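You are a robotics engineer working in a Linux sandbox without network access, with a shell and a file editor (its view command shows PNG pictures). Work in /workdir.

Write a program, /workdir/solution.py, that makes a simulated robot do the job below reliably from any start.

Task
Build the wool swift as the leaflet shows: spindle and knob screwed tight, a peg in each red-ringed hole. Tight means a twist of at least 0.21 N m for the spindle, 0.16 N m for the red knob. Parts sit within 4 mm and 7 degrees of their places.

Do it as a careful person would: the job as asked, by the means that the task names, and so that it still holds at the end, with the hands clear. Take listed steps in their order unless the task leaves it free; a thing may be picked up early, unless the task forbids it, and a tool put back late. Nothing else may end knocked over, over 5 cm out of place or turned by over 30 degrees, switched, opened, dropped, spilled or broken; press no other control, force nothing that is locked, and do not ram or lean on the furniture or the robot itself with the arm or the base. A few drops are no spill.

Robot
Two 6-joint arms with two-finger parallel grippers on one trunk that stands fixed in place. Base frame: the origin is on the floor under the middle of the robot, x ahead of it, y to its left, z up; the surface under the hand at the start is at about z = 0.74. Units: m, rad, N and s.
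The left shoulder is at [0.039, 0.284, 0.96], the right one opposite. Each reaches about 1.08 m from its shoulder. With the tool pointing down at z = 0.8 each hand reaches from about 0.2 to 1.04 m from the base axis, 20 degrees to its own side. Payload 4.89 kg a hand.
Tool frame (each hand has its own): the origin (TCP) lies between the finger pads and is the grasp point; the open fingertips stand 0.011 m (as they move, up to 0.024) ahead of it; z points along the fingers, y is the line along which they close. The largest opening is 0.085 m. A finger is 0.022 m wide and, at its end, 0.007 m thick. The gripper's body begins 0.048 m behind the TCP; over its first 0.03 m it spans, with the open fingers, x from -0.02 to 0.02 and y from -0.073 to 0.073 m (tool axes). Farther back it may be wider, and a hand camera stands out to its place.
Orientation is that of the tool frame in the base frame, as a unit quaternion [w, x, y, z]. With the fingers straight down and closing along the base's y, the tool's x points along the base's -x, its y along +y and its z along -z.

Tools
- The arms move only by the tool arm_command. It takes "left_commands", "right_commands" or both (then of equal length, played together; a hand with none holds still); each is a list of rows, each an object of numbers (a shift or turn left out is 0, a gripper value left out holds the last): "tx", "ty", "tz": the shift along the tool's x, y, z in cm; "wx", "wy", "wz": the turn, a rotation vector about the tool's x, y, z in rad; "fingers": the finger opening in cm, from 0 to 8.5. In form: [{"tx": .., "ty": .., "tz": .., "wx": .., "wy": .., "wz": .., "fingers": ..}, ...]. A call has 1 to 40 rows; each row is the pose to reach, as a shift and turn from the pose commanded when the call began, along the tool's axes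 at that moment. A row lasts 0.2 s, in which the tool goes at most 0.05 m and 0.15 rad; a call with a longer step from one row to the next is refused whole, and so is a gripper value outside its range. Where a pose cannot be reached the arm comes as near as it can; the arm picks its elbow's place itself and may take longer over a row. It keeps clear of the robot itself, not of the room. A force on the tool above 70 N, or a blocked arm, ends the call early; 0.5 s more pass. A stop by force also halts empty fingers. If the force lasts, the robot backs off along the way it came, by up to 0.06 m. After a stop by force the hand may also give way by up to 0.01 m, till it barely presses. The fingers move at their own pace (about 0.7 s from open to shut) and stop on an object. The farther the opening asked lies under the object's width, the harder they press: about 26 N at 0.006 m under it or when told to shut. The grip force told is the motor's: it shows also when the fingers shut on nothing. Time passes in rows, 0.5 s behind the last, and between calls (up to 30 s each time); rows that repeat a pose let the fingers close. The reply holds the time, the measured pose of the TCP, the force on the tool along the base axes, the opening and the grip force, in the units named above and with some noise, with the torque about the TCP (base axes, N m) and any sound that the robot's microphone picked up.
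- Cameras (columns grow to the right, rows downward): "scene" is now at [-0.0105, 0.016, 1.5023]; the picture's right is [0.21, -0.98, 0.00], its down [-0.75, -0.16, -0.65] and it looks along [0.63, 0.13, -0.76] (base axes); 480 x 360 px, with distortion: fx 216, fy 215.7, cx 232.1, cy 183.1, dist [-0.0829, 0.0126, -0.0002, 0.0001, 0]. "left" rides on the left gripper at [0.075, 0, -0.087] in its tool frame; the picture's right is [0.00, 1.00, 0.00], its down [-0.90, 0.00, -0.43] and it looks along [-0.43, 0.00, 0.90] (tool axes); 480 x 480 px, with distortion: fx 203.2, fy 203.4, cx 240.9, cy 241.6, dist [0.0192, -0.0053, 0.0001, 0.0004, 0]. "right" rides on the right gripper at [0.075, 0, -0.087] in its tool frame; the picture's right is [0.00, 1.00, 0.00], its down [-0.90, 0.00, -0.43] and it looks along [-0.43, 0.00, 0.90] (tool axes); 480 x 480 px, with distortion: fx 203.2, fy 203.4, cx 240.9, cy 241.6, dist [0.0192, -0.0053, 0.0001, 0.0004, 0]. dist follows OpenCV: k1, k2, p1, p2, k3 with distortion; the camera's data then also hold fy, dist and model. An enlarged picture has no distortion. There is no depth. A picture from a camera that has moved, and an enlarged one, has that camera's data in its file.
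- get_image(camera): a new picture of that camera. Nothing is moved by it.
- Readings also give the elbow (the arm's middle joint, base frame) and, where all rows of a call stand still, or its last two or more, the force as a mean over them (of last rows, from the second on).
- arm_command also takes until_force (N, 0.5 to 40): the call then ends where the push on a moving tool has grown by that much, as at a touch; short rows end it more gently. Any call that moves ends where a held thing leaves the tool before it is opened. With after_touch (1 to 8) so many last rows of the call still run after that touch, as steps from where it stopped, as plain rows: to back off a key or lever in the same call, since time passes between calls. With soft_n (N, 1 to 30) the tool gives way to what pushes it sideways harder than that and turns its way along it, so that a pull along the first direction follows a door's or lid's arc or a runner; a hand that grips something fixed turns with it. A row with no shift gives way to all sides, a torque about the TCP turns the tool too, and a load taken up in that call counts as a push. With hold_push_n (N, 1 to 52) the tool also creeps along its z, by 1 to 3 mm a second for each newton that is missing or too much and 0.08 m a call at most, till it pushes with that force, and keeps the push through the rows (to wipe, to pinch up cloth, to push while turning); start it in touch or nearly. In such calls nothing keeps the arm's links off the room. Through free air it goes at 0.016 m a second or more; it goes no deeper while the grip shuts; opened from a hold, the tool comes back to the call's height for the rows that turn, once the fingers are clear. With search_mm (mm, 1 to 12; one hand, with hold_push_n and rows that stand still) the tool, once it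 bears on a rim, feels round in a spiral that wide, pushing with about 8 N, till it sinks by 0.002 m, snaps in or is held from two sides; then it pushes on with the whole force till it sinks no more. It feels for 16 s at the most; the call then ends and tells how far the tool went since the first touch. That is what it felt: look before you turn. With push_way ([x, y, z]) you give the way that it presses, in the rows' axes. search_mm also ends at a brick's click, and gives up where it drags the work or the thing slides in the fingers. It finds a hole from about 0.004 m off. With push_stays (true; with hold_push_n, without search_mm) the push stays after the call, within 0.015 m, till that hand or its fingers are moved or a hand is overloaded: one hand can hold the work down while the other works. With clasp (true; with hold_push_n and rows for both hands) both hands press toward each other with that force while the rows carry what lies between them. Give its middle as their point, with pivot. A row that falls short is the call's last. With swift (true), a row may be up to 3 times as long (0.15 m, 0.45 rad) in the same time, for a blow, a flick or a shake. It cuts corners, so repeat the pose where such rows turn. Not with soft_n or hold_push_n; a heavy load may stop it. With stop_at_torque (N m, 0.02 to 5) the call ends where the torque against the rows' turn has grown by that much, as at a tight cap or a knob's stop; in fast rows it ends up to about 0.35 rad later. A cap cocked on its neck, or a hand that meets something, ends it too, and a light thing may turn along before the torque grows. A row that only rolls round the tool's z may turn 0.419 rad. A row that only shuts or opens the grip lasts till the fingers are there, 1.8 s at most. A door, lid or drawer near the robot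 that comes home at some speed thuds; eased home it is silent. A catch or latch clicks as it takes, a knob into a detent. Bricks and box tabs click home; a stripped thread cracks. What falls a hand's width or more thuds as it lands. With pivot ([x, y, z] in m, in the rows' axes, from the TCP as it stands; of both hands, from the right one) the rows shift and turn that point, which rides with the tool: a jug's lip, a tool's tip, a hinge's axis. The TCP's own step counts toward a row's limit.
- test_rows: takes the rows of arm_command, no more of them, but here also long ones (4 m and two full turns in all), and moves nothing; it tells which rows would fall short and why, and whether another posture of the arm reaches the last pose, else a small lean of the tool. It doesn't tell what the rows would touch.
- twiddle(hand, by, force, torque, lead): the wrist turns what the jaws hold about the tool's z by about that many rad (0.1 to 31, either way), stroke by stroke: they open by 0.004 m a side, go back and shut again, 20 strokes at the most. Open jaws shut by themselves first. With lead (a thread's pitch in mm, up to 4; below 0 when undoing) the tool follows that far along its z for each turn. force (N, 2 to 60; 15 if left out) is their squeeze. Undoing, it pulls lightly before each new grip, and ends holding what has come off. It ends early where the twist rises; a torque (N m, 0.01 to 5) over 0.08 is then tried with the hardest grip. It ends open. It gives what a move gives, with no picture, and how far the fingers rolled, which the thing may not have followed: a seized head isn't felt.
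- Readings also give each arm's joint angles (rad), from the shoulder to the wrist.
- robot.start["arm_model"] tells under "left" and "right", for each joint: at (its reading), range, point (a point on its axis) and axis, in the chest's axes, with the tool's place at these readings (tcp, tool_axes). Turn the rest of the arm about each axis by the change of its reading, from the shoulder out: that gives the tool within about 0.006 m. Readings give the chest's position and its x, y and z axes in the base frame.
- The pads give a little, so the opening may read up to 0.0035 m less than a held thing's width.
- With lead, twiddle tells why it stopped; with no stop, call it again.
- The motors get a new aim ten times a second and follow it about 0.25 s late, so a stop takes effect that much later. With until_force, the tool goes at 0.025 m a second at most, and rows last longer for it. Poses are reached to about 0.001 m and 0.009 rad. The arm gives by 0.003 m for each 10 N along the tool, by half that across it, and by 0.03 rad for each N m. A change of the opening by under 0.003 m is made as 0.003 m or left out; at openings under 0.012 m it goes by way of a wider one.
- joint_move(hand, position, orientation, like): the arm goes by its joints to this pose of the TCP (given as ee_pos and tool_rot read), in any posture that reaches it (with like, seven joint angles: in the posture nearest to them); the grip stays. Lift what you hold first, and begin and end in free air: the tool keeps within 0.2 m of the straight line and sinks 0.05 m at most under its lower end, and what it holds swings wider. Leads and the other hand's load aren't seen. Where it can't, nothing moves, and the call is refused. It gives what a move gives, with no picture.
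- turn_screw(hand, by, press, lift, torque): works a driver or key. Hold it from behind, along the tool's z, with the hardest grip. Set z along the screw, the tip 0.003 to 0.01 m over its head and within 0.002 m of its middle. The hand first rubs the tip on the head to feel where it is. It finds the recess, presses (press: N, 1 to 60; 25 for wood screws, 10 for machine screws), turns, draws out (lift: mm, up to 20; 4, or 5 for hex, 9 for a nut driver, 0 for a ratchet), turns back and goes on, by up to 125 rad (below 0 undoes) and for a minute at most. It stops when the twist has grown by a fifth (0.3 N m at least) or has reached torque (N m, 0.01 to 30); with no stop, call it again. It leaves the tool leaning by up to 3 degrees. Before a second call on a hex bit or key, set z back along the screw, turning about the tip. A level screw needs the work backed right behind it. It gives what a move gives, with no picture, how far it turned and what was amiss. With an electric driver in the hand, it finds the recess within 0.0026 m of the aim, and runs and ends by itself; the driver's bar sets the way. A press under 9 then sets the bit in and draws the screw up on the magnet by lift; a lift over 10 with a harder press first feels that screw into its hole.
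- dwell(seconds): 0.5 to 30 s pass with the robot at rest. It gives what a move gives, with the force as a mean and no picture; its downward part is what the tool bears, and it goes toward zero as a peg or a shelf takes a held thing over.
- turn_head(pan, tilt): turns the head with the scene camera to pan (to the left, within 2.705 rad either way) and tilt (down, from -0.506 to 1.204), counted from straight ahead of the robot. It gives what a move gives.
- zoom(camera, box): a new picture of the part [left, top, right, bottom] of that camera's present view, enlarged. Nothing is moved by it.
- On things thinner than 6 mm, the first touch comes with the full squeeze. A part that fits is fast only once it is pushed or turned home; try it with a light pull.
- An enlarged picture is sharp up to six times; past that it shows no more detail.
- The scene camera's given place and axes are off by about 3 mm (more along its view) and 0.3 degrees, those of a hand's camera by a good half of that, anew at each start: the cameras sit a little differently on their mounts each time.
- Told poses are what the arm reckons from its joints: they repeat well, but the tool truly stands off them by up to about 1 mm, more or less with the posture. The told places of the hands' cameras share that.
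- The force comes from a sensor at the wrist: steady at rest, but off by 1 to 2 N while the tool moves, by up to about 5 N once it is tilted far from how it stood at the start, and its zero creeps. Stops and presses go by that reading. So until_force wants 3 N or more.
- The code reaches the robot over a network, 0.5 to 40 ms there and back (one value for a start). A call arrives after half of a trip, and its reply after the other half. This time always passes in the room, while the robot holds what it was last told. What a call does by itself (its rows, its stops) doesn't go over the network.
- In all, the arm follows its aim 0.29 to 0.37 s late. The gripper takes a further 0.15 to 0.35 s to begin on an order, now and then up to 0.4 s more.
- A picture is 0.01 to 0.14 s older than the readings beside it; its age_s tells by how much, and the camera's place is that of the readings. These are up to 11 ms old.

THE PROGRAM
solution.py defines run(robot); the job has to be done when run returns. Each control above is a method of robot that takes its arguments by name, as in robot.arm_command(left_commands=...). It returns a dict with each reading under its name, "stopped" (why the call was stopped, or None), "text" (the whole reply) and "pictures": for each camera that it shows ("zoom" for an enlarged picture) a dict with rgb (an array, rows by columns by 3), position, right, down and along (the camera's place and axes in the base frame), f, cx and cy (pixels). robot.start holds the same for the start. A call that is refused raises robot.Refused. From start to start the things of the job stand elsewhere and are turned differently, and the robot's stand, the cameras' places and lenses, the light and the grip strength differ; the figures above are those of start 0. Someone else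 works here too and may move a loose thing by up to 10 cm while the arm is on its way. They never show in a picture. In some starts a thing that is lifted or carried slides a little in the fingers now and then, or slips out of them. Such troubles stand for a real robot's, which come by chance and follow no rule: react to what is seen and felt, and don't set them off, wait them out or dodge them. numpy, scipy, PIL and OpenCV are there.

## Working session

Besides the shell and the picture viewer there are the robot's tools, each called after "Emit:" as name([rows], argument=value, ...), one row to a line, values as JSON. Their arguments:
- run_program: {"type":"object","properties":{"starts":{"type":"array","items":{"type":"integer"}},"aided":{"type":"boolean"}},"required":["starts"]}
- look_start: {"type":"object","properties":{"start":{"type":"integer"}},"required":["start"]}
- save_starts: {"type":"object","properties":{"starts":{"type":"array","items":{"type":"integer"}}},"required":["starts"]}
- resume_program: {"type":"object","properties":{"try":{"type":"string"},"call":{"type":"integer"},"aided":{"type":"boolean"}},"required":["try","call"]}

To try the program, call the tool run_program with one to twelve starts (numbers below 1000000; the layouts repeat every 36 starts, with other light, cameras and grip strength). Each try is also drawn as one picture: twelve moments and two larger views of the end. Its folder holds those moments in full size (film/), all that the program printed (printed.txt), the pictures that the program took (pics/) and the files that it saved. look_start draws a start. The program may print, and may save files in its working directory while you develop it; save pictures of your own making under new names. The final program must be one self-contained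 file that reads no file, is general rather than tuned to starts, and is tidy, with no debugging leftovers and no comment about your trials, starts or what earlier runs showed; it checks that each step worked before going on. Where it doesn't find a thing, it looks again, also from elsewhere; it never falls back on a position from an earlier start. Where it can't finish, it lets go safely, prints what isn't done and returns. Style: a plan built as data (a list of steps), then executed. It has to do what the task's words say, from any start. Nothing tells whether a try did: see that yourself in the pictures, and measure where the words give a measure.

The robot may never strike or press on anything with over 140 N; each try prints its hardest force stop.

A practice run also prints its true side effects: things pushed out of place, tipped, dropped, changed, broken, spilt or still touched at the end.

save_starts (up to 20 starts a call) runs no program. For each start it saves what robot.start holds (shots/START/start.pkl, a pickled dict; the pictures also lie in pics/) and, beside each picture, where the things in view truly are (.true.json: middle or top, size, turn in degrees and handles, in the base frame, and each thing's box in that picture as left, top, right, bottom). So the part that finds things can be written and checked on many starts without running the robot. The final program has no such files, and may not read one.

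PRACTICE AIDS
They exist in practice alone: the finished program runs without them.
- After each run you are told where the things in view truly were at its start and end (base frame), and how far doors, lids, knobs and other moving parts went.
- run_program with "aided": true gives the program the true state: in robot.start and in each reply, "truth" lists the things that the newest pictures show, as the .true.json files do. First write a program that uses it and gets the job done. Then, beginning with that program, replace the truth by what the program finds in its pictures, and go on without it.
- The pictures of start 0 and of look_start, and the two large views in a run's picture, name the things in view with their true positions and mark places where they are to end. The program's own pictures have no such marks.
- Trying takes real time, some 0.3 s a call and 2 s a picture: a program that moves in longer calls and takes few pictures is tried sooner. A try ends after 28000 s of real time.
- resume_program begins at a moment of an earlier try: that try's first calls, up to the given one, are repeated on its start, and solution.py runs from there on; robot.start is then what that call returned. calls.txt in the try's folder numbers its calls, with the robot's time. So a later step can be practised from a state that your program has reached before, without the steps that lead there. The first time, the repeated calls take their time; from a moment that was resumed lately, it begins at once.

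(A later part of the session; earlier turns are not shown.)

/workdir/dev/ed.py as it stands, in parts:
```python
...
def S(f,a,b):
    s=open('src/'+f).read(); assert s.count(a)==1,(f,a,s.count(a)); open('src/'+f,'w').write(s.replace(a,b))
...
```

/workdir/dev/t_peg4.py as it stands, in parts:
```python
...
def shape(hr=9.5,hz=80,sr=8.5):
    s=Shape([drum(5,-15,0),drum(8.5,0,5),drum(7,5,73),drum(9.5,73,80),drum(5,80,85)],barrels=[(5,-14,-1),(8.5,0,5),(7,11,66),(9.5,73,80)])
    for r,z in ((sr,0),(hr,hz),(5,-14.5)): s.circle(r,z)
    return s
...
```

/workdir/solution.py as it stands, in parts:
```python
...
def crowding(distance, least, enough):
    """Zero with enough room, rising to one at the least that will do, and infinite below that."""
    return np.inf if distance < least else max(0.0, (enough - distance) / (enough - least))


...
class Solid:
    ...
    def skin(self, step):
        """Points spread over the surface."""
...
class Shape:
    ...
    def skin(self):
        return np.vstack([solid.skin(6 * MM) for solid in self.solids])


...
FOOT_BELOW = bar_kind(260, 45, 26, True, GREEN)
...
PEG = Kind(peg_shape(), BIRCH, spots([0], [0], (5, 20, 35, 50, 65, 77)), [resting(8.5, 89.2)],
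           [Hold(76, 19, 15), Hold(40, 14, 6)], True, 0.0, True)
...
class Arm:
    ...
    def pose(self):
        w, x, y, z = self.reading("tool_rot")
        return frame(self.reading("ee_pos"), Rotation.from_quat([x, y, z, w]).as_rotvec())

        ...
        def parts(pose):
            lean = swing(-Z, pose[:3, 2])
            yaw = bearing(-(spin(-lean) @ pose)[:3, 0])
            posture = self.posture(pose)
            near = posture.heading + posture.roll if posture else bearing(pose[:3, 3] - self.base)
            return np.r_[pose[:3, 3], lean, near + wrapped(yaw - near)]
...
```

```bash
cd /workdir && cat src/h_moves.py dev/t_site2.py
```

```text
# ---------------------------------------------------------------- moving about and looking

# Rounds of views over the table: hand, x, y, yaw and outward lean in degrees.
SURVEYS = ((("left", 0.5, 0.5, 0, 0), ("left", 0.8, 0.5, 0, 10),
            ("right", 0.5, -0.15, 0, 0), ("right", 0.8, -0.15, 0, 10)),
           (("right", 0.62, -0.3, 90, 0), ("right", 0.8, -0.05, 0, 20), ("right", 0.5, 0.1, 0, 0),
            ("left", 0.75, 0.2, 0, 10), ("left", 0.62, 0.65, -90, 0)))
HIGH = 1.06
# How far above the table a lost part is looked for: it may lie on the board, on a bar or against the swift.
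LIFTS = np.array([0, 22, 45, 68, 89]) * MM


class Mover:
    """Takes the hands over the table without touching anything, and keeps track of the things on it."""

    def __init__(self, robot):
        self.link = Link(robot)
        self.left, self.right = self.arms = [Arm(self.link, side) for side in ("left", "right")]
        self.bench = Bench()
        self.holder = None

    def obstacles(self, arm, *but):
        other = self.right if arm is self.left else self.left
        return self.bench.solids(arm.held, *but) + other.solids() + [CAMERA_BODY.moved(other.pose)]

    def travel(self, arm, goal, fingers=None):
        """Rises, crosses and comes down to the goal, on the lowest way that is clear."""
        for other in self.arms:
            if other not in (arm, self.holder):
                self.park(other)
        self.cross(arm, goal, fingers)

    def park(self, arm):
        goal = pointing((0.4, 0.65 * arm.outward, HIGH))
        if gap(arm.pose, goal) > 0.02:
            self.cross(arm, goal)

    @staticmethod
    def ways(arm, start, goal):
        """(cost, waypoints) pairs, the lower the cheaper. A load may stay low for a share of the way."""
        for rise in (0, 0.025, 0.05, 0.08, 0.12, 0.17, 0.24):
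            height = max(start[2, 3], goal[2, 3]) + rise
            first, last = (arm.within_reach(raised(pose, height - pose[2, 3])) for pose in (start, goal))
            middle = arm.between(first, last, [0.5])[0]
            central = pointing((np.clip(middle[0, 3], 0.5, 0.6), *middle[1:3, 3]), bearing(-middle[:3, 0]))
            yield rise / 0.1, [first, last]
            yield rise / 0.1 + 1, [first, central, last]
            for share, lift in itertools.product((0.7, 0.5, 0.3), (0, 0.025)):
                knee, under = arm.between(first, last, [share])[0], height - start[2, 3] - lift
                if arm.held and under > 0.02 and gap(first, last) > 0.1:
                    yield (rise - share * under) / 0.1, [raised(first, -under), raised(knee, -under), knee, last]

    def cross(self, arm, goal, fingers=None):
        start, solids = arm.pose, self.obstacles(arm)
        opening = max(arm.opening, fingers or 0)

        def room(pose):
            least = self.bench.room(arm, pose, opening, solids)
            if arm.held:
                load = carry(pose @ arm.grasp, arm.held.kind.shape.skin[::2])
                least = min(least, clearance(load, solids + [TABLE_TOP]))
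            return least

        def judge(way):
            cost = 0.0
            for first, second in itertools.pairwise(way):
                for pose in arm.leg(first, second, 0.02):
                    cost = max(cost, 3 * crowding(room(pose), 4 * MM, 25 * MM))
                    if np.isinf(cost):
                        return cost, None
            ends = arm.leg(start, way[0], 0.02)[1:] + arm.leg(goal, way[-1], 0.02)[1:]
            return cost if all(room(pose) > 0 for pose in ends) else np.inf, way

        way = cheapest(self.ways(arm, start, goal), judge)[1]
        if way is None:
            raise Trouble(f"no clear way for the {arm.side} arm")
        arm.move(*way, goal, fingers=fingers)

    def overview(self, views):
        """Wide pictures from high above the table."""
        pictures = []
        for side, x, y, yaw, lean in views:
            arm = getattr(self, side)
            self.travel(arm, arm.within_reach(pointing((x, y, HIGH), yaw * DEG, -Y * lean * DEG)), fingers=85 * MM)
            pictures += [arm.zoom(box) for box in ((0, 25, 245, 270), (235, 25, 480, 270))]
        return pictures

    def searches(self, pose):
        """Sets of wide pictures: first from above a place, then of the whole table."""
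        x, y = np.clip(pose[:2, 3], (0.45, -0.4), (0.82, 0.8))
        side = "left" if y > 0.1 else "right"
        return map(self.overview, (((side, x, y, 0, 5), (side, x - 0.05, y, 90 * np.sign(0.1 - y), 0)), *SURVEYS))

    def whereabouts(self, part):
        """Sets a part's pose to one guess after another: where it was, then what the searches show."""
        if part.pose is not None:
            yield
        print(f"Looking for the {part.name}.")
        board = self.bench["parts board"]
        known, on_board, tried = part.pose, part in self.bench.riding_on(board), []
        last = part.lost_at if known is None else known
        for pictures in self.searches(last):
            board_was, part.pose = board.pose, known
            self.bench.review(pictures, part)
            if on_board and gap(board.pose, board_was) > 0:
                known = last = part.pose
                yield
            part.lose(last)
            fresh = (pose for pose in self.bench.spot(pictures, part, LIFTS, last)
                     if all(gap(pose, old) > 6 * MM or pose[:3, 2] @ old[:3, 2] < 0.9 for old in tried))
            for part.pose in itertools.islice(fresh, 4):
                tried.append(part.pose)
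                yield
        part.lose(last)

    def hover(self, pose):
        """Takes the nearer of the hands that reach it over a place, to look at it. Tells which."""
        place = np.r_[pose[:2, 3], self.bench.top_near(pose) + 0.06]
        able = [arm for arm in self.arms if np.isfinite(arm.strain(pointing(place, bearing(place - arm.base))))]
        arm = min(able or self.arms, key=lambda each: gap(each.pose, pose))
        self.travel(arm, arm.overhead(place), fingers=85 * MM)
        return arm

    def find_swift(self):
        """Makes sure of where the feet stand."""
        feet = [self.bench[name] for name in ("lower foot", "upper foot") if self.bench[name].built]
        for pictures in self.searches(feet[0].pose):
            self.bench.review(pictures, None)
            arm, centre = self.hover(feet[0].pose), feet[0].pose[:3, 3]
            if self.track(self.close_up(arm, centre, 0.13), feet, centre):
                return
        raise Trouble("the feet were not found")

    def close_up(self, arm, focus, radius):
        """A picture of the surroundings of a point and of the near parts of what the hand holds."""
        points = focus + radius * level_directions(45)
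        if arm.held:
            load = carry(arm.load, arm.held.kind.shape.skin)
            points = np.vstack([points, load[np.linalg.norm((load - focus)[:, :2], axis=-1) < radius] + Z * 8 * MM])
        return arm.picture_of(points)

    def track(self, picture, parts, centre, spans=((8,),), cover=(), enough=MATCHED):
        """Fits resting parts that move as one to a picture, within one span of mm and degrees after another.
        Tells whether they were there."""
        first = parts[0]
        bodies, others = [(part.kind.shape, part.pose) for part in parts], [*self.bench.solids(*parts), *cover]
        searches = (np.vstack([flat_twists(first.kind, first.pose, *span), picture.doubt]) for span in spans)
        found = best_of(match([picture], bodies, others, centre, twists, HEIGHT_PLAY) for twists in searches)
        moved = raised(found.motion, centre[2] - carry(found.motion, centre)[2])
        is_there = found.support > enough and (first.built or looks_right(picture, first, found, others))
        if is_there:
            self.bench.shift(first, moved)
        return is_there

    def sees(self, arm, part, reach=8):
        """Looks at a resting part, and notes exactly where it is if it is there. One that was lost may lie askew."""
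        kind, middle = part.kind, carry(part.pose, part.kind.spots).mean(0)
        picture = self.close_up(arm, middle, min(kind.radius, 0.09) + 2 * reach * MM)
        enough = 0.7 if kind.is_round and not kind.has_tip else MATCHED
        follow = functools.partial(self.track, picture, [part], part.pose[:3, 3], ((reach,), (2 * reach,)))
        if part.lost_at is None or arm.correction is None:
            return follow(enough=enough)
        if follow(enough=WELL_MATCHED):
            return True
        others, twists = self.bench.solids(part), loose_twists(kind, part.pose, 10)
        found = match([picture], [(kind.shape, part.pose)], others, middle, twists, HEIGHT_PLAY)
        is_there = found.support > enough and looks_right(picture, part, found, others)
        if is_there:
            part.pose = self.bench.grounded(part, found.motion @ part.pose, picture.eye)
        return is_there

    def check_grasp(self, arm, picture):
        """Notes how the held part sits in the fingers, as it may have slid. A peg may also hang askew by its head."""
        arm.check_load()
        part, tool = arm.held, arm.pose
        searches = [twists_of(tool, (2, 2, 0), (0, 1.5, 0)), twists_of(tool, (8, 3, 8), (0, 12, 0))]
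        if part.kind is PEG:
            searches.insert(1, np.vstack([twists_of(np.eye(4), (0, 0, 16)), twists_of(tool, (3, 1, 0), (6, 12, 0))]))
        pads, play = carry(tool, Z * 15 * MM), twists_of(tool, (0, 0, 0.3), (0.3, 0, 0.3))
        found = best_of(match([picture], [(part.kind.shape, arm.load)], self.bench.solids(part), pads, twists, play)
                        for twists in searches)
        if found.support < 0.45:
            raise Trouble(f"the {part.name} is not seen in the fingers")
        arm.grasp = inverse(tool) @ found.motion @ arm.load
        part.pose = arm.load
exec(open('/workdir/dev/t_mc.py').read().split("if __name__")[0])
import os
BN={}; [BN.update(pickle.load(open(f'/tmp/benches{k}.pkl','rb'))) for k in (0,1)]
pickle.dump(BN,open('/workdir/dev/benches.pkl','wb'))
_,arms,_=world('045_start22',222)
sys.modules['old']=type(sys)('old'); old=sys.modules['old'].__dict__; exec(open('/workdir/dev/solution_v3a.py').read(),old)
k,K=int(sys.argv[1]),int(sys.argv[2])
for s,(poses,edges,r) in sorted(BN.items())[k::K]:
    row=[]
    for g in (old,G):
        b=g['Bench'](); b.edges=edges
        for n,p in poses.items(): b[n].pose=p
        t=time.process_time(); site=b.choose_site(*arms)
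        holes=np.array([carry(site,toward(a)*0.15) for a in (45,135,225,315)])
        ring=carry(site,level_directions(5)*0.2+Z*0.02); tall=b.solids(*(b[n] for n in ON_TABLE if n!='leaflet'))
        row.append(f"({site[0,3]:.2f} {site[1,3]:+.2f} {lengthwise(site)/DEG:3.0f}) axis{(site[0,3]-edges[0])*1000:4.0f} hole{b.inland(holes)*1000:4.0f} ring{clearance(ring,tall,0.1)*1000:4.0f} {time.process_time()-t:2.0f}s")
    T=[t for t in truth(s) if t['name']=='spindle']
    print(f'{s:2}',*row,f"{np.linalg.norm(carry(poses['spindle'],Z*0.025)-T[0]['centre'])*1000:.0f}" if T else '',sep=' | ',flush=True)
```

```bash
cd /workdir && cat src/a_geometry.py src/e_arm.py
```

```text
"""Builds the wool swift of the leaflet with two arms and their hand cameras.

Every part has a small model. A survey finds the parts roughly, and before each grasp and each
fit the model's edges are matched to a close picture. The leaflet's steps are listed in PLAN.
"""
import functools
import itertools
from dataclasses import dataclass, field, replace

import cv2
import numpy as np
from scipy.optimize import linprog
from scipy.spatial.transform import Rotation

MM = 0.001
DEG = np.pi / 180
TABLE = 0.74
X, Y, Z = np.eye(3)


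class Trouble(Exception):
    """A step did not go as it should."""


def succeeds(action, *arguments):
    try:
        action(*arguments)
    except Trouble as trouble:
        print(f"Trouble: {trouble}.")
        return False
    return True


# ---------------------------------------------------------------- poses and solids

def frame(place=(0, 0, 0), turn=(0, 0, 0)):
    """A 4 x 4 pose from a place and a rotation vector."""
    pose = np.eye(4)
    pose[:3, :3] = cv2.Rodrigues(np.array(turn, float))[0]
    pose[:3, 3] = place
    return pose


def spin(turn):
    return frame(turn=turn)


def inverse(pose):
    back = np.eye(4)
    back[:3, :3] = pose[:3, :3].T
    back[:3, 3] = -pose[:3, :3].T @ pose[:3, 3]
    return back


def carry(pose, points):
    """Points of a frame, given in the frame that holds its pose."""
    return np.asarray(points) @ pose[:3, :3].T + pose[:3, 3]


def raised(pose, height):
    return frame(Z * height) @ pose


def turned_about(pose, centre, turn):
    return frame(centre, turn) @ frame(-np.asarray(centre)) @ pose


def turn_of(pose):
    return Rotation.from_matrix(pose[:3, :3]).as_rotvec()


def unit(vector):
    return vector / np.maximum(np.linalg.norm(vector, axis=-1, keepdims=True), 1e-12)


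def swing(start, end):
    """The shortest turn from one direction to another."""
    axis = np.cross(start, end)
    return unit(axis) * np.arctan2(np.linalg.norm(axis), np.dot(start, end))


def angle_between(first, second):
    return float(np.arctan2(np.linalg.norm(np.cross(first, second)), np.dot(first, second)))


def wrapped(angle, period=2 * np.pi):
    return (angle + period / 2) % period - period / 2


def bearing(vector):
    return float(np.arctan2(vector[1], vector[0]))


def gap(first, second):
    """The distance between the origins of two poses."""
    return float(np.linalg.norm(first[:3, 3] - second[:3, 3]))


def gap_across(first, second):
    """The distance between the origins of two poses, seen from above."""
    return float(np.linalg.norm(first[:2, 3] - second[:2, 3]))


def toward(degrees):
    """The level direction with this bearing."""
    return np.array([np.cos(degrees * DEG), np.sin(degrees * DEG), 0.0])


def level_directions(step=15):
    return np.array([toward(angle) for angle in range(0, 360, step)])


def spread(low, high, step):
    return np.linspace(low, high, max(2, int(np.ceil(abs(high - low) / step)) + 1))


def crowding(distance, least, enough):
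    """Zero with enough room, rising to one at the least that will do, and infinite below that."""
    return np.inf if distance < least else max(0.0, (enough - distance) / (enough - least))


def cheapest(options, judge, patience=np.inf):
    """The best of (cost, option) pairs. A slow judge turns an option into (further cost, result)."""
    best, choice = np.inf, None
    for cost, option in sorted(options, key=lambda pair: pair[0]):
        if cost >= best or patience <= 0:
            break
        further, result = judge(option)
        patience -= np.isfinite(further)
        if cost + further < best:
            best, choice = cost + further, result
    return best, choice


@dataclass
class Solid:
    """A box, or a cylinder along its own z, with these half sizes."""
    pose: np.ndarray
    half: np.ndarray
    is_round: bool = False

    def moved(self, pose):
        return Solid(pose @ self.pose, self.half, self.is_round)

    def local(self, points):
        return (points - self.pose[:3, 3]) @ self.pose[:3, :3]

    def distance(self, points):
        """The signed distance of each point from the surface."""
        local = np.abs(self.local(points))
        if self.is_round:
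            over = np.stack([np.hypot(local[..., 0], local[..., 1]), local[..., 2]], -1) - self.half[1:]
        else:
            over = local - self.half
        return np.linalg.norm(np.maximum(over, 0), axis=-1) + np.minimum(over.max(-1), 0)

    def hides(self, eye, points, margin):
        """Which points this solid, grown by a margin, hides from the eye."""
        start = self.local(eye)
        way = self.local(points) - start
        way[np.abs(way) < 1e-9] = 1e-9
        half = np.maximum(self.half + margin, 1e-5)
        ends = np.stack([(-half - start) / way, (half - start) / way])
        enter, leave = ends.min(0).max(-1), ends.max(0).min(-1)
        if self.is_round:
            square = (way[:, :2] ** 2).sum(-1)
            middle = -(way[:, :2] @ start[:2]) / square
            chord = np.sqrt(np.maximum(middle ** 2 - (start[:2] @ start[:2] - half[0] ** 2) / square, 0))
            enter, leave = np.maximum(enter, middle - chord), np.minimum(leave, middle + chord)
        return np.maximum(enter, 0) < np.minimum(leave, 1)

    def skin(self, step):
        """Points spread over the surface."""
        axes = [spread(-half, half, step) for half in self.half]
        if self.is_round:
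            angles = spread(0, 2 * np.pi, step / self.half[0])[1:]
            points = [(self.half[0] * np.cos(a), self.half[0] * np.sin(a), z) for a in angles for z in axes[2]]
            points += [(0, 0, -self.half[2]), (0, 0, self.half[2])]
        else:
            grid = np.stack(np.meshgrid(*axes), -1).reshape(-1, 3)
            points = grid[(np.abs(grid) > self.half - 1e-9).any(-1)]
        return carry(self.pose, points)


def block(xs, ys, zs):
    """A box from its spans in mm."""
    spans = np.array([xs, ys, zs]) * MM
    return Solid(frame(spans.mean(1)), np.abs(spans[:, 1] - spans[:, 0]) / 2)


def drum(radius, low, high):
    """A cylinder round the z axis from its measures in mm."""
    return Solid(frame(Z * (low + high) / 2 * MM), np.array([radius, radius, (high - low) / 2]) * MM, True)


def clearance(points, solids, enough=0.05):
    """The least distance from the points to the solids, counted up to what is enough."""
    low, high = points.min(0), points.max(0)
    middle, radius = (low + high) / 2, np.linalg.norm(high - low) / 2
    least = enough
    for solid in solids:
        if np.linalg.norm(solid.pose[:3, 3] - middle) - np.linalg.norm(solid.half) - radius < least:
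            least = min(least, float(solid.distance(points).min()))
    return least


# ---------------------------------------------------------------- one arm

DOWN = spin(Y * np.pi)
MOST_LEAN = 58 * DEG
ROW_KEYS = ("tx", "ty", "tz", "wx", "wy", "wz")
FELL_SHORT = "it could go no farther"


def pointing(place, yaw=0.0, lean=(0, 0, 0)):
    """A tool pose: fingers down, turned by yaw about the vertical, then leant by a rotation vector."""
    return frame(place, lean) @ spin(Z * yaw) @ DOWN


@dataclass
class Posture:
    """The arm's joints from the wrist to the elbow, its heading, its wrist's roll and the reach to spare."""
    joints: np.ndarray
    heading: float
    roll: float
    spare: float


class Arm:
    """Moves one hand, and takes pictures with its camera."""

    def __init__(self, link, side):
        self.link, self.side = link, side
        model = link.state["arm_model"][side]
        points = np.array(model["point"]) + link.state["chest position"]
        across = np.array(model["axis"][1])
        self.base = points[0]
        self.offset = (points[5] - self.base) @ across
        self.upper, self.fore = (np.linalg.norm(np.cross(points[b] - points[a], across)) for a, b in ((1, 3), (3, 4)))
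        self.wrist = np.linalg.norm(points[6, :2] - points[5, :2])
        self.length = points[5, 2] - self.pose[2, 3]
        self.roll_limit = model["range"][6][1] - 0.08
        self.outward = np.sign(self.base[1])
        first = link.state["pictures"][side]
        self.lens = np.array([first["f"], first["cx"], first["cy"], *first["rgb"].shape[1::-1]], float)
        self.mount = inverse(self.pose) @ Picture(first, None, []).told
        self.correction = self.held = self.grasp = None
        self.width = self.open_to = self.rest_moment = 0.0
        self.aim, self.aim_checks = self.pose, 1

    def reading(self, name):
        return self.link.state[f"{self.side}_{name}"]

    @property
    def pose(self):
        w, x, y, z = self.reading("tool_rot")
        return frame(self.reading("ee_pos"), Rotation.from_quat([x, y, z, w]).as_rotvec())

    @property
    def opening(self):
        return float(self.reading("grip_width"))

    def posture(self, pose):
        """The elbow-up posture that reaches a tool pose, or None."""
        fingers = pose[:3, 2]
        last = pose[:3, 3] - self.length * fingers
        span = np.linalg.norm((last - self.base)[:2])
        if span < 0.3:
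            return None
        heading = bearing(last - self.base) - np.arcsin(self.offset / span)
        ahead = np.array([np.cos(heading), np.sin(heading), 0])
        across = np.cross(Z, ahead)
        link = unit(np.cross(fingers, across))
        middle = last - self.wrist * link
        first = middle - self.offset * across
        reach = np.linalg.norm(first - self.base)
        spare = self.upper + self.fore - reach
        roll = float(np.arctan2(np.cross(pose[:3, 0], -link) @ fingers, -link @ pose[:3, 0]))
        if spare < 2 * MM or reach < 0.2 or abs(roll) > self.roll_limit or abs(fingers @ across) > 0.9:
            return None
        lift = np.arccos((self.upper ** 2 + reach ** 2 - self.fore ** 2) / (2 * self.upper * reach))
        elbow = self.base + self.upper * carry(spin(-across * lift), (first - self.base) / reach)
        return Posture(np.array([last, middle, first, elbow]), heading, roll, spare)

    def strain(self, pose):
        """How awkward a tool pose is; infinite under the other arm, or if it or the place above is out of reach."""
        lean = angle_between(pose[:3, 2], -Z)
        posture = lean < MOST_LEAN and self.posture(raised(pose, 0.05)) and self.posture(pose)
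        if not posture:
            return np.inf
        from_other = ((posture.joints[:3] - self.base * (1, -1, 1)) @ unit(X + self.outward * Y)).min()
        return (lean / (30 * DEG) + crowding(posture.spare, 2 * MM, 0.06) + crowding(from_other, 0.25, 0.33)
                + 0.1 * abs(posture.roll) - posture.spare + 0.7)

    def within_reach(self, pose):
        """The pose, drawn toward the arm's base as far as is needed to reach it."""
        inward = unit((self.base - pose[:3, 3]) * (1, 1, 0))
        return next((drawn for step in range(15) if self.posture(drawn := frame(inward * step * 0.01) @ pose)), pose)

    def overhead(self, place):
        """The tool pose that points down at a place, or as near as it reaches, with the wrist not rolled."""
        pose = self.within_reach(pointing(place, bearing(place - self.base)))
        posture = self.posture(pose)
        if posture is None:
            raise Trouble(f"the {self.side} arm does not reach far enough")
        return pose @ spin(Z * posture.roll)

    def between(self, start, end, shares):
        """Poses on the straight way, with the wrist rolling the way round that its joint allows."""
        def parts(pose):
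            lean = swing(-Z, pose[:3, 2])
            yaw = bearing(-(spin(-lean) @ pose)[:3, 0])
            posture = self.posture(pose)
            near = posture.heading + posture.roll if posture else bearing(pose[:3, 3] - self.base)
            return np.r_[pose[:3, 3], lean, near + wrapped(yaw - near)]
        first, second = parts(start), parts(end)
        if callable(shares):
            change = second - first
            shares = shares(np.linalg.norm(change[:3]), np.linalg.norm(change[3:6]) + abs(change[6]))
        mixes = [first + share * (second - first) for share in shares]
        return [pointing(mix[:3], mix[6], mix[3:6]) for mix in mixes]

    def leg(self, start, end, step):
        def shares(distance, angle):
            count = int(np.ceil(max(distance / step, angle / 0.13, 1)))
            return np.arange(1, count + 1) / count
        return self.between(start, end, shares)

    def play(self, poses, fingers=None, **options):
        """Sends poses as rows, in as many calls as they need. Tells why the arm was stopped, if it was."""
        while poses:
            rows = []
            for pose in poses[:40]:
                change = inverse(self.aim) @ pose
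                turn = turn_of(change)
                if np.linalg.norm(turn) > 2.9:
                    break
                rows.append(dict(zip(ROW_KEYS, np.r_[change[:3, 3] * 100, turn].tolist())))
                if fingers is not None:
                    rows[-1]["fingers"] = 100 * min(fingers, 85 * MM)
            stopped = self.link.call("arm_command", **{f"{self.side}_commands": rows}, **options)["stopped"]
            if stopped or gap(self.pose, poses[len(rows) - 1]) > 0.02:
                self.lose_aim()
                return stopped or FELL_SHORT
            self.aim, poses = poses[len(rows) - 1], poses[len(rows):]
        return None

    def lose_aim(self):
        self.aim, self.aim_checks = self.pose, 1

    def check_aim(self):
        """Rows count from the commanded pose, which is not told. In free air the measured one scatters round it."""
        error = inverse(self.aim) @ self.pose
        if np.linalg.norm(error[:3, 3]) > 1.5 * MM or np.linalg.norm(turn_of(error)) > 0.015:
            return self.lose_aim()
        self.aim_checks = min(self.aim_checks + 1, 5)
        self.aim = self.aim @ frame(error[:3, 3] / self.aim_checks, turn_of(error) / self.aim_checks)

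    def move(self, *waypoints, fingers=None, step=0.04):
        """Goes through the waypoints in free air. Short last rows make the arm end where it was sent.
        An arm that can go no farther backs out of that corner."""
        end = waypoints[-1]
        before = waypoints[-2] if len(waypoints) > 1 else self.aim
        back = before[:3, 3] - end[:3, 3]
        back = unit(back) if np.linalg.norm(back) > 6 * MM else Z
        poses = [self.aim]
        for start, goal in itertools.pairwise([self.aim, *waypoints[:-1], frame(back * 6 * MM) @ end]):
            poses += self.leg(start, goal, step)
        stopped = self.play(poses[1:] + [frame(back * 3 * MM) @ end, end, end], fingers)
        if stopped == FELL_SHORT:
            reached = np.argmin([np.abs(pose - self.pose).sum() for pose in poses])
            self.play(self.leg(self.pose, poses[reached], step) + poses[:reached][::-1])
        if stopped:
            raise Trouble(f"the {self.side} arm was stopped on its way: {stopped}")
        self.check_aim()

    def settle(self, goal):
        """Goes to a goal nearby as exactly as the arm can."""
        for _ in range(3):
            self.move(goal)
            error = inverse(goal) @ self.pose
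            if np.linalg.norm(error[:2, 3]) < 0.4 * MM and np.linalg.norm(turn_of(error)) < 0.005:
                break

    def feel(self, *waypoints, force=4.0, step=2.5 * MM):
        """Goes slowly through the waypoints until something is touched. Tells whether it was."""
        poses = []
        for start, goal in itertools.pairwise([self.aim, *waypoints]):
            poses += self.leg(start, goal, step)
        return bool(self.play(poses, until_force=force))

    def shut_on(self, width, name):
        self.width, self.open_to = width, self.opening
        self.play([self.aim], fingers=0)
        if abs(self.opening - width) > 3.5 * MM:
            raise Trouble(f"the fingers did not shut on the {name} as they should")

    def release(self):
        if self.opening < self.open_to - 2 * MM:
            self.play([self.aim], fingers=self.open_to)
        self.held, self.open_to = None, 0.0

    @property
    def is_loaded(self):
        return self.opening > max(self.width - 8 * MM, 3 * MM)

    def check_load(self):
        if not self.is_loaded:
            raise Trouble(f"the {self.held.name} slipped out of the fingers")
        self.held.pose = self.load

    def moment(self, centre):
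        """The torque that the hand feels about the vertical through a point."""
        return float((self.reading("torque") + np.cross(self.pose[:3, 3] - centre, self.reading("contact_force")))[2])

    def solids(self):
        return [solid.moved(self.pose) for solid in hand_solids(self.opening)]

    @property
    def load(self):
        """The pose of the held part."""
        return self.pose @ self.grasp

    def zoom(self, box):
        data = self.link.call("zoom", camera=self.side, box=[float(edge) for edge in box])["pictures"]["zoom"]
        return Picture(data, self.correction, self.solids())

    def picture_of(self, points):
        """An enlarged picture of the square part of the view that holds these points."""
        local = carry(inverse(self.pose @ self.mount), points)
        size = self.lens[3:]
        pixels = np.clip(self.lens[0] * local[:, :2] / np.maximum(local[:, 2:], 0.02) + self.lens[1:3], 0, size)
        low, high = pixels.min(0), pixels.max(0)
        half = np.clip((high - low).max() / 2, size.min() / 12, size.min() / 2 - 8)
        middle = np.clip((low + high) / 2, half, size - half)
        return self.zoom([*(middle - half), *(middle + half)])


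class Link:
    """The robot's controls, with the newest readings."""

    def __init__(self, robot):
        self.robot = robot
        self.state = dict(robot.start)

    def call(self, control, **arguments):
        try:
            reply = getattr(self.robot, control)(**arguments)
        except self.robot.Refused as refusal:
            raise Trouble(f"{control} was refused: {refusal}") from refusal
        self.state.update(reply)
        return reply
```

```bash
cd /workdir && cat dev/ed.py && cat > dev/q9.py <<'EOF'
exec(open('/workdir/dev/ed.py').read())
S('f_bench', '''        foot = FOOT_BELOW.shape.skin[::7]
''', '''        pegs = np.array([part.pose[:3, 3] for part in self.parts.values() if part.kind is PEG])
        foot = FOOT_BELOW.shape.skin[::7]
''')
S('f_bench', '''            reaches = [(left''', '''            cost += 3 * crowding(np.linalg.norm((pegs - site[:3, 3])[:, :2], axis=-1).min(), 0.1, 0.245)
            reaches = [(left''')
EOF
python3 dev/q9.py; cat src/*.py > solution.py; cat dev/t_mc.py | head -30; ls /tmp/benches*.pkl
```

```text
import os; os.chdir('/workdir')
def S(f,a,b):
    s=open('src/'+f).read(); assert s.count(a)==1,(f,a,s.count(a)); open('src/'+f,'w').write(s.replace(a,b))
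def B(f,a,b,new):
    s=open('src/'+f).read(); assert s.count(a)==1,(f,a,s.count(a)); i=s.index(a); j=s.index(b,i) if b else len(s); open('src/'+f,'w').write(s[:i]+new+s[j:])
exec(open('/workdir/dev/off.py').read())
class FL:
    def __init__(s,st): s.state=dict(st)
def world(run,n):
    st=pickle.load(open(f'/workdir/runs/{run}/state{n}.pkl','rb'))
    b=Bench(); b.edges=st['front']
    for k,(p,bu) in st['parts'].items(): b[k].pose,b[k].built=p,bu
    l=FL(st['start']); arms=[Arm(l,x) for x in('left','right')]
    return b,arms,Planner(b,arms)
def seat_of(b,name):
    seat=[s.arguments[1] for s in PLAN if s.skill is Builder.fit and s.arguments[0]==name][0]
    return b[seat.on].pose@frame(np.array(seat.place)*MM+Z*seat.thread*MM,Z*seat.yaw*DEG)
def swing_to(b,angle):
    bar=b['dark arm']; b.shift(bar,turned_about(np.eye(4),bar.pose[:3,3],Z*angle))
def desc(m):
    if m is None: return '  --  '
    return f"{m.arm.side[0]}{m.width*1000:.0f}/{angle_between(m.tool[:3,2],-Z)/DEG:02.0f}"+(' ' if m.is_last else 'v')
if __name__=='__main__':
  for name,n,rest in (('spacer',157,0),('bearing ring',174,0),('collar',222,0),('knob',238,0)):
    b,arms,pl=world('045_start22',n); part=b[name]; foot=b['lower foot'].pose
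    print(name,foot[:3,3],bearing(foot[:3,0])/DEG,b.edges,[k for k,p in b.parts.items() if p.built])
    R=part.kind.holds[0].width/2
    for v in (0.5,4,8,14,22,35):
        row=[]
        for u in (0.5,4,8,14,22,35,55,80):
            p=carry(foot,np.array([22.5+R+u,-(22.5+R+v),0])*MM)
            part.pose=frame((p[0],p[1],TABLE))@part.kind.rests[rest]
            if b['pale arm'].built:
                bar=b['dark arm']; swing_to(b,wrapped(bearing(p-foot[:3,3])-bearing(bar.pose[:3,0])-45*DEG,90*DEG))
            row.append(desc(pl.plan(part,alike(part.kind,seat_of(b,name)))))
/tmp/benches0.pkl
/tmp/benches1.pklTraceback (most recent call last):
  File "/workdir/dev/q9.py", line 2, in <module>
    S('f_bench', '''        foot = FOOT_BELOW.shape.skin[::7]
    ~^^^^^^^^^^^^^^^^^^^^^^^^^^^^^^^^^^^^^^^^^^^^^^^^^^^^^^^^
    ''', '''        pegs = np.array([part.pose[:3, 3] for part in self.parts.values() if part.kind is PEG])
    ^^^^^^^^^^^^^^^^^^^^^^^^^^^^^^^^^^^^^^^^^^^^^^^^^^^^^^^^^^^^^^^^^^^^^^^^^^^^^^^^^^^^^^^^^^^^^^^^^^^^^^^
            foot = FOOT_BELOW.shape.skin[::7]
            ^^^^^^^^^^^^^^^^^^^^^^^^^^^^^^^^^
    ''')
    ^^^^
  File "<string>", line 3, in S
FileNotFoundError: [Errno 2] No such file or directory: 'src/f_bench'
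```

```bash
cd /workdir && sed -i "s/'f_bench'/'f_bench.py'/" dev/q9.py && python3 dev/q9.py && cat src/*.py > solution.py && cat dev/off.py | head -20 && (python3 dev/t_site2.py 0 2 > /tmp/s0.txt & python3 dev/t_site2.py 1 2 > /tmp/s1.txt; wait; sort -n /tmp/s0.txt /tmp/s1.txt)
```

```text
import glob,pickle,json,sys,time
import numpy as np
np.set_printoptions(precision=4,suppress=True,linewidth=200)
def source():
    return ''.join(open(f).read() for f in sorted(glob.glob('/workdir/src/*.py')))
G={'__name__':'__main__'}
exec(compile(source(),'solution','exec'),G)
globals().update({k:v for k,v in G.items() if not k.startswith('__')})
def truth(s):
    T={}
    for f in glob.glob(f'/workdir/shots/{s}/pics/*.true.json'):
        for t in json.load(open(f))['things']: T[(t['name'],tuple(t['centre']))]=t
    return list(T.values())
def survey(s):
    out=pickle.load(open(f'/workdir/runs/007_start{s}/survey.pkl','rb'))
    return [Picture(d,np.eye(4),[x.moved(p) for x in hand_solids(w)]) for side,d,p,w in out]
STARTS=[1,2,3,4,5,6,8,10,12,14,16,17]
def u8(a): return (np.clip(a,0,1)*255).astype(np.uint8)
def save(p,im): cv2.imwrite(p,np.ascontiguousarray(im[:,:,::-1]))
def vstack(ims):
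 0 | (0.51 +0.09  45) axis 157 hole   7 ring 100  0s | (0.53 +0.05   0) axis 176 hole  70 ring 100  2s | 2
 1 | (0.50 +0.13 135) axis 139 hole -11 ring  36  1s | (0.51 +0.13 120) axis 157 hole  12 ring  25  5s | 1
 2 | (0.51 +0.11  45) axis 157 hole   7 ring 100  0s | (0.57 +0.07  90) axis 213 hole 107 ring  77  3s | 2
 3 | (0.49 +0.11  45) axis 178 hole  28 ring 100  0s | (0.53 +0.11  90) axis 217 hole 111 ring  89  2s | 1
 4 | (0.43 +0.13  45) axis 120 hole -30 ring  91  5s | (0.47 +0.19  15) axis 159 hole  29 ring 100  6s | 4
 5 | (0.51 +0.11  45) axis 157 hole   7 ring 100  0s | (0.53 +0.11   0) axis 176 hole  70 ring 100  3s | 2
 6 | (0.51 +0.09 120) axis 158 hole  13 ring  55  0s | (0.53 +0.09 120) axis 177 hole  32 ring  44  4s | 4
 7 | (0.55 +0.07 120) axis 139 hole  -6 ring  35  3s | (0.55 +0.07 120) axis 139 hole  -6 ring  35  3s | 5
 8 | (0.44 +0.13 120) axis 159 hole  14 ring  51  1s | (0.44 +0.13 120) axis 159 hole  14 ring  51  6s | 2
 9 | (0.48 +0.11  45) axis 199 hole  49 ring  81  0s | (0.50 +0.13  90) axis 218 hole 112 ring  88  2s | 2
10 | (0.50 +0.11  45) axis 139 hole -11 ring  56  0s | (0.55 +0.11   0) axis 195 hole  89 ring  35  4s | 5
11 | (0.50 +0.11  45) axis 198 hole  48 ring 100  0s | (0.54 +0.03   0) axis 238 hole 132 ring  47  1s | 1
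12 | (0.53 +0.15  45) axis 120 hole -30 ring   6  5s | (0.54 +0.13 120) axis 139 hole  -5 ring   0  5s | 1
13 | (0.45 +0.09  45) axis 140 hole -10 ring  23  3s | (0.45 +0.09  45) axis 140 hole -10 ring  23  6s | 2
14 | (0.42 +0.15  45) axis 140 hole -10 ring 100  1s | (0.48 +0.17  15) axis 199 hole  69 ring 100  6s | 4
15 | (0.49 +0.15  45) axis 139 hole -11 ring  83  3s | (0.49 +0.15  45) axis 139 hole -11 ring  83  5s | 1
16 | (0.47 +0.17  30) axis 159 hole  14 ring 100  2s | (0.54 +0.11   0) axis 238 hole 132 ring 100  3s | 1
17 | (0.43 +0.17  45) axis 120 hole -30 ring  61  7s | (0.47 +0.19  75) axis 159 hole  29 ring  63  7s | 3
18 | (0.58 +0.07  60) axis 297 hole 152 ring  95  2s | (0.58 +0.07  60) axis 297 hole 152 ring  95  2s | 3
19 | (0.46 +0.13  30) axis 179 hole  34 ring  31  1s | (0.52 +0.13   0) axis 238 hole 132 ring  10  3s | 1
20 | (0.44 +0.17  30) axis 159 hole  14 ring 100  2s | (0.46 +0.17  30) axis 179 hole  34 ring  97  7s | 
21 | (0.53 +0.05  30) axis 176 hole  31 ring  46  1s | (0.55 +0.07  30) axis 195 hole  50 ring  51  4s | 
22 | (0.51 +0.11  45) axis 158 hole   8 ring  81  0s | (0.53 +0.09  45) axis 177 hole  27 ring  54  3s | 
23 | (0.51 +0.11  45) axis 157 hole   7 ring 100  0s | (0.59 +0.03  90) axis 232 hole 126 ring  38  2s | 
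24 | (0.44 +0.15  45) axis 159 hole   9 ring  97  1s | (0.46 +0.15  45) axis 179 hole  29 ring  88  6s | 
25 | (0.50 +0.11  45) axis 218 hole  68 ring 100  0s | (0.52 +0.05   0) axis 238 hole 132 ring  57  1s | 
26 | (0.50 +0.11 135) axis 139 hole -11 ring  59  0s | (0.51 +0.11 135) axis 157 hole   7 ring  44  4s | 
27 | (0.51 +0.05  45) axis 157 hole   7 ring 100  0s | (0.53 +0.05   0) axis 176 hole  70 ring 100  2s | 
28 | (0.55 +0.07  45) axis 139 hole -11 ring  59  1s | (0.55 +0.07  45) axis 139 hole -11 ring  59  3s | 
29 | (0.44 +0.13  45) axis 159 hole   9 ring 100  0s | (0.50 +0.15  15) axis 218 hole  89 ring  98  4s | 
30 | (0.47 +0.09 120) axis 159 hole  14 ring 100  0s | (0.52 -0.01 120) axis 218 hole  73 ring  55  4s | 
31 | (0.54 +0.11  45) axis 139 hole -11 ring  24  1s | (0.54 +0.11  45) axis 139 hole -11 ring  24  4s | 
32 | (0.55 +0.15 135) axis 139 hole -11 ring  36  3s | (0.55 +0.15  45) axis 139 hole -11 ring  36  4s | 
33 | (0.50 +0.13  45) axis 139 hole -11 ring  41  1s | (0.51 +0.13  45) axis 157 hole   7 ring  29  6s | 2
34 | (0.47 +0.17  45) axis 159 hole   9 ring  43  1s | (0.51 +0.17  30) axis 198 hole  53 ring  21  6s | 2
35 | (0.59 +0.09  45) axis 138 hole -12 ring  17  3s | (0.61 +0.09  30) axis 157 hole  12 ring   9  3s | 
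```

```bash
cd /workdir && cat src/*.py > solution.py && python3 dev/lint.py | grep -v "unused local"; cp solution.py dev/solution_v3.py
```

```text
unknown attributes ['Refused', 'start', 'x']
long lines 0 of 2195
```

Emit:
run_program(starts=[48,55,59,72])

```text
start 48: the program ran to its end; ended at 1125 s after 323 calls; force stops 0; side effects: none; picture: runs/053_start48/film.png
truly, at the start (base frame, m): lower foot middle [0.836, 0.371, 0.753], turned 178.0 degrees; upper foot middle [0.772, 0.112, 0.753], turned 170.0 degrees; wooden spacer middle [0.681, -0.104, 0.775], turned -75.0 degrees; bearing ring middle [0.636, -0.051, 0.768], turned -75.0 degrees; dark arm middle [0.929, 0.545, 0.749], turned 179.0 degrees; pale arm middle [0.838, 0.659, 0.749], turned 4.0 degrees; brass collar middle [0.604, -0.124, 0.768], turned -75.0 degrees; peg middle [0.84, 0.002, 0.798], turned -75.0 degrees; peg middle [0.855, -0.056, 0.798], turned -75.0 degrees; peg middle [0.786, -0.012, 0.798], turned -75.0 degrees; peg middle [0.802, -0.07, 0.798], turned -75.0 degrees; spindle middle [0.933, 0.269, 0.753], turned -130.0 degrees; red knob middle [0.745, -0.09, 0.776], turned -75.0 degrees; parts board middle [0.717, -0.061, 0.752], turned -75.0 degrees
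truly, at the end (base frame, m): lower foot middle [0.544, 0.154, 0.753], turned -136.0 degrees; upper foot middle [0.544, 0.154, 0.753], turned 134.0 degrees; wooden spacer middle [0.544, 0.154, 0.791], turned -74.0 degrees; bearing ring middle [0.544, 0.154, 0.806], turned -76.0 degrees; dark arm middle [0.545, 0.154, 0.82], turned -91.0 degrees; pale arm middle [0.545, 0.154, 0.82], turned 0.0 degrees; brass collar middle [0.545, 0.154, 0.833], turned -61.0 degrees; peg middle [0.395, 0.155, 0.864], turned -75.0 degrees; peg middle [0.695, 0.153, 0.863], turned -60.0 degrees; peg middle [0.547, 0.304, 0.863], turned -61.0 degrees; peg middle [0.542, 0.004, 0.863], turned -61.0 degrees; spindle middle [0.544, 0.154, 0.798], turned 113.0 degrees; red knob middle [0.544, 0.154, 0.852], turned -87.0 degrees
Done: find the parts.
Done: lay the lower foot, notch up.
Done: check the cameras.
Done: lay the upper foot across it.
Done: stand the spindle in the feet.
Done: screw the spindle tight.
Done: slide on the wooden spacer.
Done: slide on the bearing ring.
Done: slide on the dark arm, notch up.
Done: lay the pale arm across it.
Done: slide on the brass collar.
Done: set the red knob on the spindle.
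Done: keep the arms off the feet's ends.
Done: screw the knob tight.
Done: set the arms between the feet.
Done: put in peg 1.
Done: put in peg 2.
Done: put in peg 3.
Done: put in peg 4.
Done: check the arms' angle.
Done: move the hands clear.

start 55: the program ran to its end; ended at 1258 s after 419 calls; force stops 0; side effects: none; picture: runs/053_start55/film.png
truly, at the start (base frame, m): lower foot middle [0.629, 0.184, 0.753], turned 51.0 degrees; upper foot middle [0.711, -0.01, 0.753], turned -1.0 degrees; wooden spacer middle [0.606, -0.158, 0.775], turned -94.0 degrees; bearing ring middle [0.58, -0.094, 0.768], turned -94.0 degrees; dark arm middle [0.664, 0.586, 0.749], turned -25.0 degrees; pale arm middle [0.775, 0.363, 0.749], turned -175.0 degrees; brass collar middle [0.526, -0.153, 0.768], turned -94.0 degrees; peg middle [0.789, -0.108, 0.798], turned -94.0 degrees; peg middle [0.786, -0.168, 0.798], turned -94.0 degrees; peg middle [0.735, -0.104, 0.798], turned -94.0 degrees; peg middle [0.731, -0.164, 0.798], turned -94.0 degrees; spindle middle [0.841, 0.127, 0.753], turned 100.0 degrees; red knob middle [0.671, -0.165, 0.776], turned -94.0 degrees; parts board middle [0.653, -0.129, 0.752], turned -94.0 degrees
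truly, at the end (base frame, m): lower foot middle [0.518, 0.13, 0.753], turned 179.0 degrees; upper foot middle [0.518, 0.129, 0.753], turned -91.0 degrees; wooden spacer middle [0.518, 0.129, 0.791], turned -91.0 degrees; bearing ring middle [0.518, 0.129, 0.806], turned -89.0 degrees; dark arm middle [0.518, 0.13, 0.82], turned 44.0 degrees; pale arm middle [0.518, 0.129, 0.82], turned 135.0 degrees; brass collar middle [0.518, 0.129, 0.833], turned -78.0 degrees; peg middle [0.413, 0.236, 0.863], turned -60.0 degrees; peg middle [0.624, 0.023, 0.863], turned -68.0 degrees; peg middle [0.625, 0.235, 0.863], turned -91.0 degrees; peg middle [0.411, 0.024, 0.863], turned -59.0 degrees; spindle middle [0.518, 0.13, 0.798], turned 162.0 degrees; red knob middle [0.518, 0.13, 0.852], turned -112.0 degrees; lavender basket middle [0.62, -0.745, 0.775], turned -90.0 degrees; sieve plate middle [0.56, -0.83, 0.752], turned -90.0 degrees; onion dome middle [0.715, -0.745, 0.775], turned -90.0 degrees
Done: find the parts.
Trouble: the lower foot is not seen where it was expected.
Looking for the lower foot.
Done: lay the lower foot, notch up.
Done: check the cameras.
Trouble: the left arm was stopped on its way: stopped in row 7 (left hand): the held thing left the tool; the commanded pose is now the measured one.
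Looking for the upper foot.
Done: lay the upper foot across it.
Done: stand the spindle in the feet.
Done: screw the spindle tight.
Done: slide on the wooden spacer.
Done: slide on the bearing ring.
Trouble: the left arm was stopped on its way: stopped in row 7 (left hand): the held thing left the tool; the commanded pose is now the measured one.
Looking for the dark arm.
Done: slide on the dark arm, notch up.
Done: lay the pale arm across it.
Done: slide on the brass collar.
Done: set the red knob on the spindle.
Done: keep the arms off the feet's ends.
Done: screw the knob tight.
Done: set the arms between the feet.
Done: put in peg 1.
Done: put in peg 2.
Done: put in peg 3.
Done: put in peg 4.
Done: check the arms' angle.
Done: move the hands clear.

start 59: the program ran to its end; ended at 1129 s after 357 calls; force stops 0; side effects: none; picture: runs/053_start59/film.png
truly, at the start (base frame, m): lower foot middle [0.883, 0.15, 0.753], turned 68.0 degrees; upper foot middle [0.695, -0.02, 0.753], turned 93.0 degrees; wooden spacer middle [0.633, -0.293, 0.775], turned -107.0 degrees; bearing ring middle [0.621, -0.225, 0.768], turned -107.0 degrees; dark arm middle [0.753, 0.397, 0.749], turned -5.0 degrees; pale arm middle [0.778, 0.546, 0.749], turned 173.0 degrees; brass collar middle [0.556, -0.271, 0.768], turned -107.0 degrees; peg middle [0.823, -0.285, 0.798], turned -107.0 degrees; peg middle [0.806, -0.343, 0.798], turned -107.0 degrees; peg middle [0.77, -0.27, 0.798], turned -107.0 degrees; peg middle [0.753, -0.327, 0.798], turned -107.0 degrees; spindle middle [0.871, -0.081, 0.753], turned -177.0 degrees; red knob middle [0.694, -0.315, 0.776], turned -107.0 degrees; parts board middle [0.685, -0.276, 0.752], turned -107.0 degrees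; leaflet middle [1.052, -0.21, 0.873], turned -89.0 degrees
truly, at the end (base frame, m): lower foot middle [0.587, 0.032, 0.753], turned -90.0 degrees; upper foot middle [0.587, 0.032, 0.753], turned 180.0 degrees; bearing ring middle [0.587, 0.032, 0.806], turned -98.0 degrees; dark arm middle [0.587, 0.032, 0.82], turned -45.0 degrees; pale arm middle [0.587, 0.032, 0.82], turned -135.0 degrees; brass collar middle [0.587, 0.032, 0.833], turned -71.0 degrees; peg middle [0.481, -0.074, 0.863], turned -76.0 degrees; peg middle [0.693, 0.138, 0.863], turned -76.0 degrees; peg middle [0.48, 0.137, 0.863], turned -75.0 degrees; peg middle [0.694, -0.074, 0.863], turned -87.0 degrees; spindle middle [0.587, 0.032, 0.798], turned -175.0 degrees; red knob middle [0.587, 0.032, 0.852], turned -78.0 degrees
Done: find the parts.
Done: lay the lower foot, notch up.
Done: check the cameras.
Done: lay the upper foot across it.
Looking for the spindle.
Done: stand the spindle in the feet.
Done: screw the spindle tight.
Done: slide on the wooden spacer.
Done: slide on the bearing ring.
Done: slide on the dark arm, notch up.
Done: lay the pale arm across it.
Done: slide on the brass collar.
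Done: set the red knob on the spindle.
Done: keep the arms off the feet's ends.
Done: screw the knob tight.
Done: set the arms between the feet.
Done: put in peg 1.
Done: put in peg 2.
Done: put in peg 3.
Done: put in peg 4.
Done: check the arms' angle.
Done: move the hands clear.

start 72: the program ran to its end; ended at 1086 s after 339 calls; force stops 0; side effects: none; picture: runs/053_start72/film.png
truly, at the start (base frame, m): lower foot middle [0.838, 0.058, 0.753], turned 81.0 degrees; upper foot middle [0.62, -0.086, 0.753], turned -171.0 degrees; wooden spacer middle [0.778, -0.272, 0.775], turned -95.0 degrees; bearing ring middle [0.753, -0.208, 0.768], turned -95.0 degrees; dark arm middle [0.799, 0.36, 0.749], turned 44.0 degrees; pale arm middle [0.839, 0.561, 0.749], turned 0.0 degrees; brass collar middle [0.698, -0.265, 0.768], turned -95.0 degrees; peg middle [0.963, -0.226, 0.798], turned -95.0 degrees; peg middle [0.957, -0.286, 0.798], turned -95.0 degrees; peg middle [0.908, -0.221, 0.798], turned -95.0 degrees; peg middle [0.903, -0.281, 0.798], turned -95.0 degrees; spindle middle [0.756, 0.08, 0.753], turned 82.0 degrees; red knob middle [0.842, -0.281, 0.776], turned -95.0 degrees; parts board middle [0.825, -0.244, 0.752], turned -95.0 degrees
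truly, at the end (base frame, m): lower foot middle [0.526, 0.049, 0.753], turned -2.0 degrees; upper foot middle [0.526, 0.049, 0.753], turned -91.0 degrees; wooden spacer middle [0.526, 0.049, 0.791], turned -112.0 degrees; bearing ring middle [0.526, 0.049, 0.806], turned -96.0 degrees; dark arm middle [0.526, 0.049, 0.82], turned 45.0 degrees; pale arm middle [0.526, 0.049, 0.82], turned -45.0 degrees; brass collar middle [0.526, 0.049, 0.833], turned -60.0 degrees; peg middle [0.632, -0.057, 0.863], turned -89.0 degrees; peg middle [0.42, 0.155, 0.863], turned -45.0 degrees; peg middle [0.42, -0.057, 0.863], turned -75.0 degrees; peg middle [0.633, 0.155, 0.863], turned -60.0 degrees; spindle middle [0.526, 0.049, 0.798], turned 138.0 degrees; red knob middle [0.526, 0.049, 0.852], turned -116.0 degrees
Done: find the parts.
Done: lay the lower foot, notch up.
Done: check the cameras.
Done: lay the upper foot across it.
Done: stand the spindle in the feet.
Done: screw the spindle tight.
Done: slide on the wooden spacer.
Done: slide on the bearing ring.
Done: slide on the dark arm, notch up.
Done: lay the pale arm across it.
Done: slide on the brass collar.
Done: set the red knob on the spindle.
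Done: keep the arms off the feet's ends.
Done: screw the knob tight.
Done: set the arms between the feet.
Done: put in peg 1.
Done: put in peg 2.
Done: put in peg 3.
Done: put in peg 4.
Done: check the arms' angle.
Done: move the hands clear.
```

```bash
cd /workdir && cat dev/ends.py; python3 dev/ends.py /tmp/e.png 053_start48 053_start55 053_start59 053_start72
```

```text
import sys,glob
from PIL import Image,ImageDraw
runs=sys.argv[2:]
ims=[]
for r in runs:
    f=sorted(glob.glob(f'/workdir/runs/{r}/film/*.png'))[-1]; im=Image.open(f).convert('RGB')
    im=im.resize((640,int(640*im.height/im.width)),Image.LANCZOS); ImageDraw.Draw(im).text((4,4),r,fill=(255,0,0)); ims.append(im)
M=Image.new('RGB',(1280,ims[0].height*((len(ims)+1)//2)))
for k,i in enumerate(ims): M.paste(i,((k%2)*640,(k//2)*i.height))
M.save(sys.argv[1])
```

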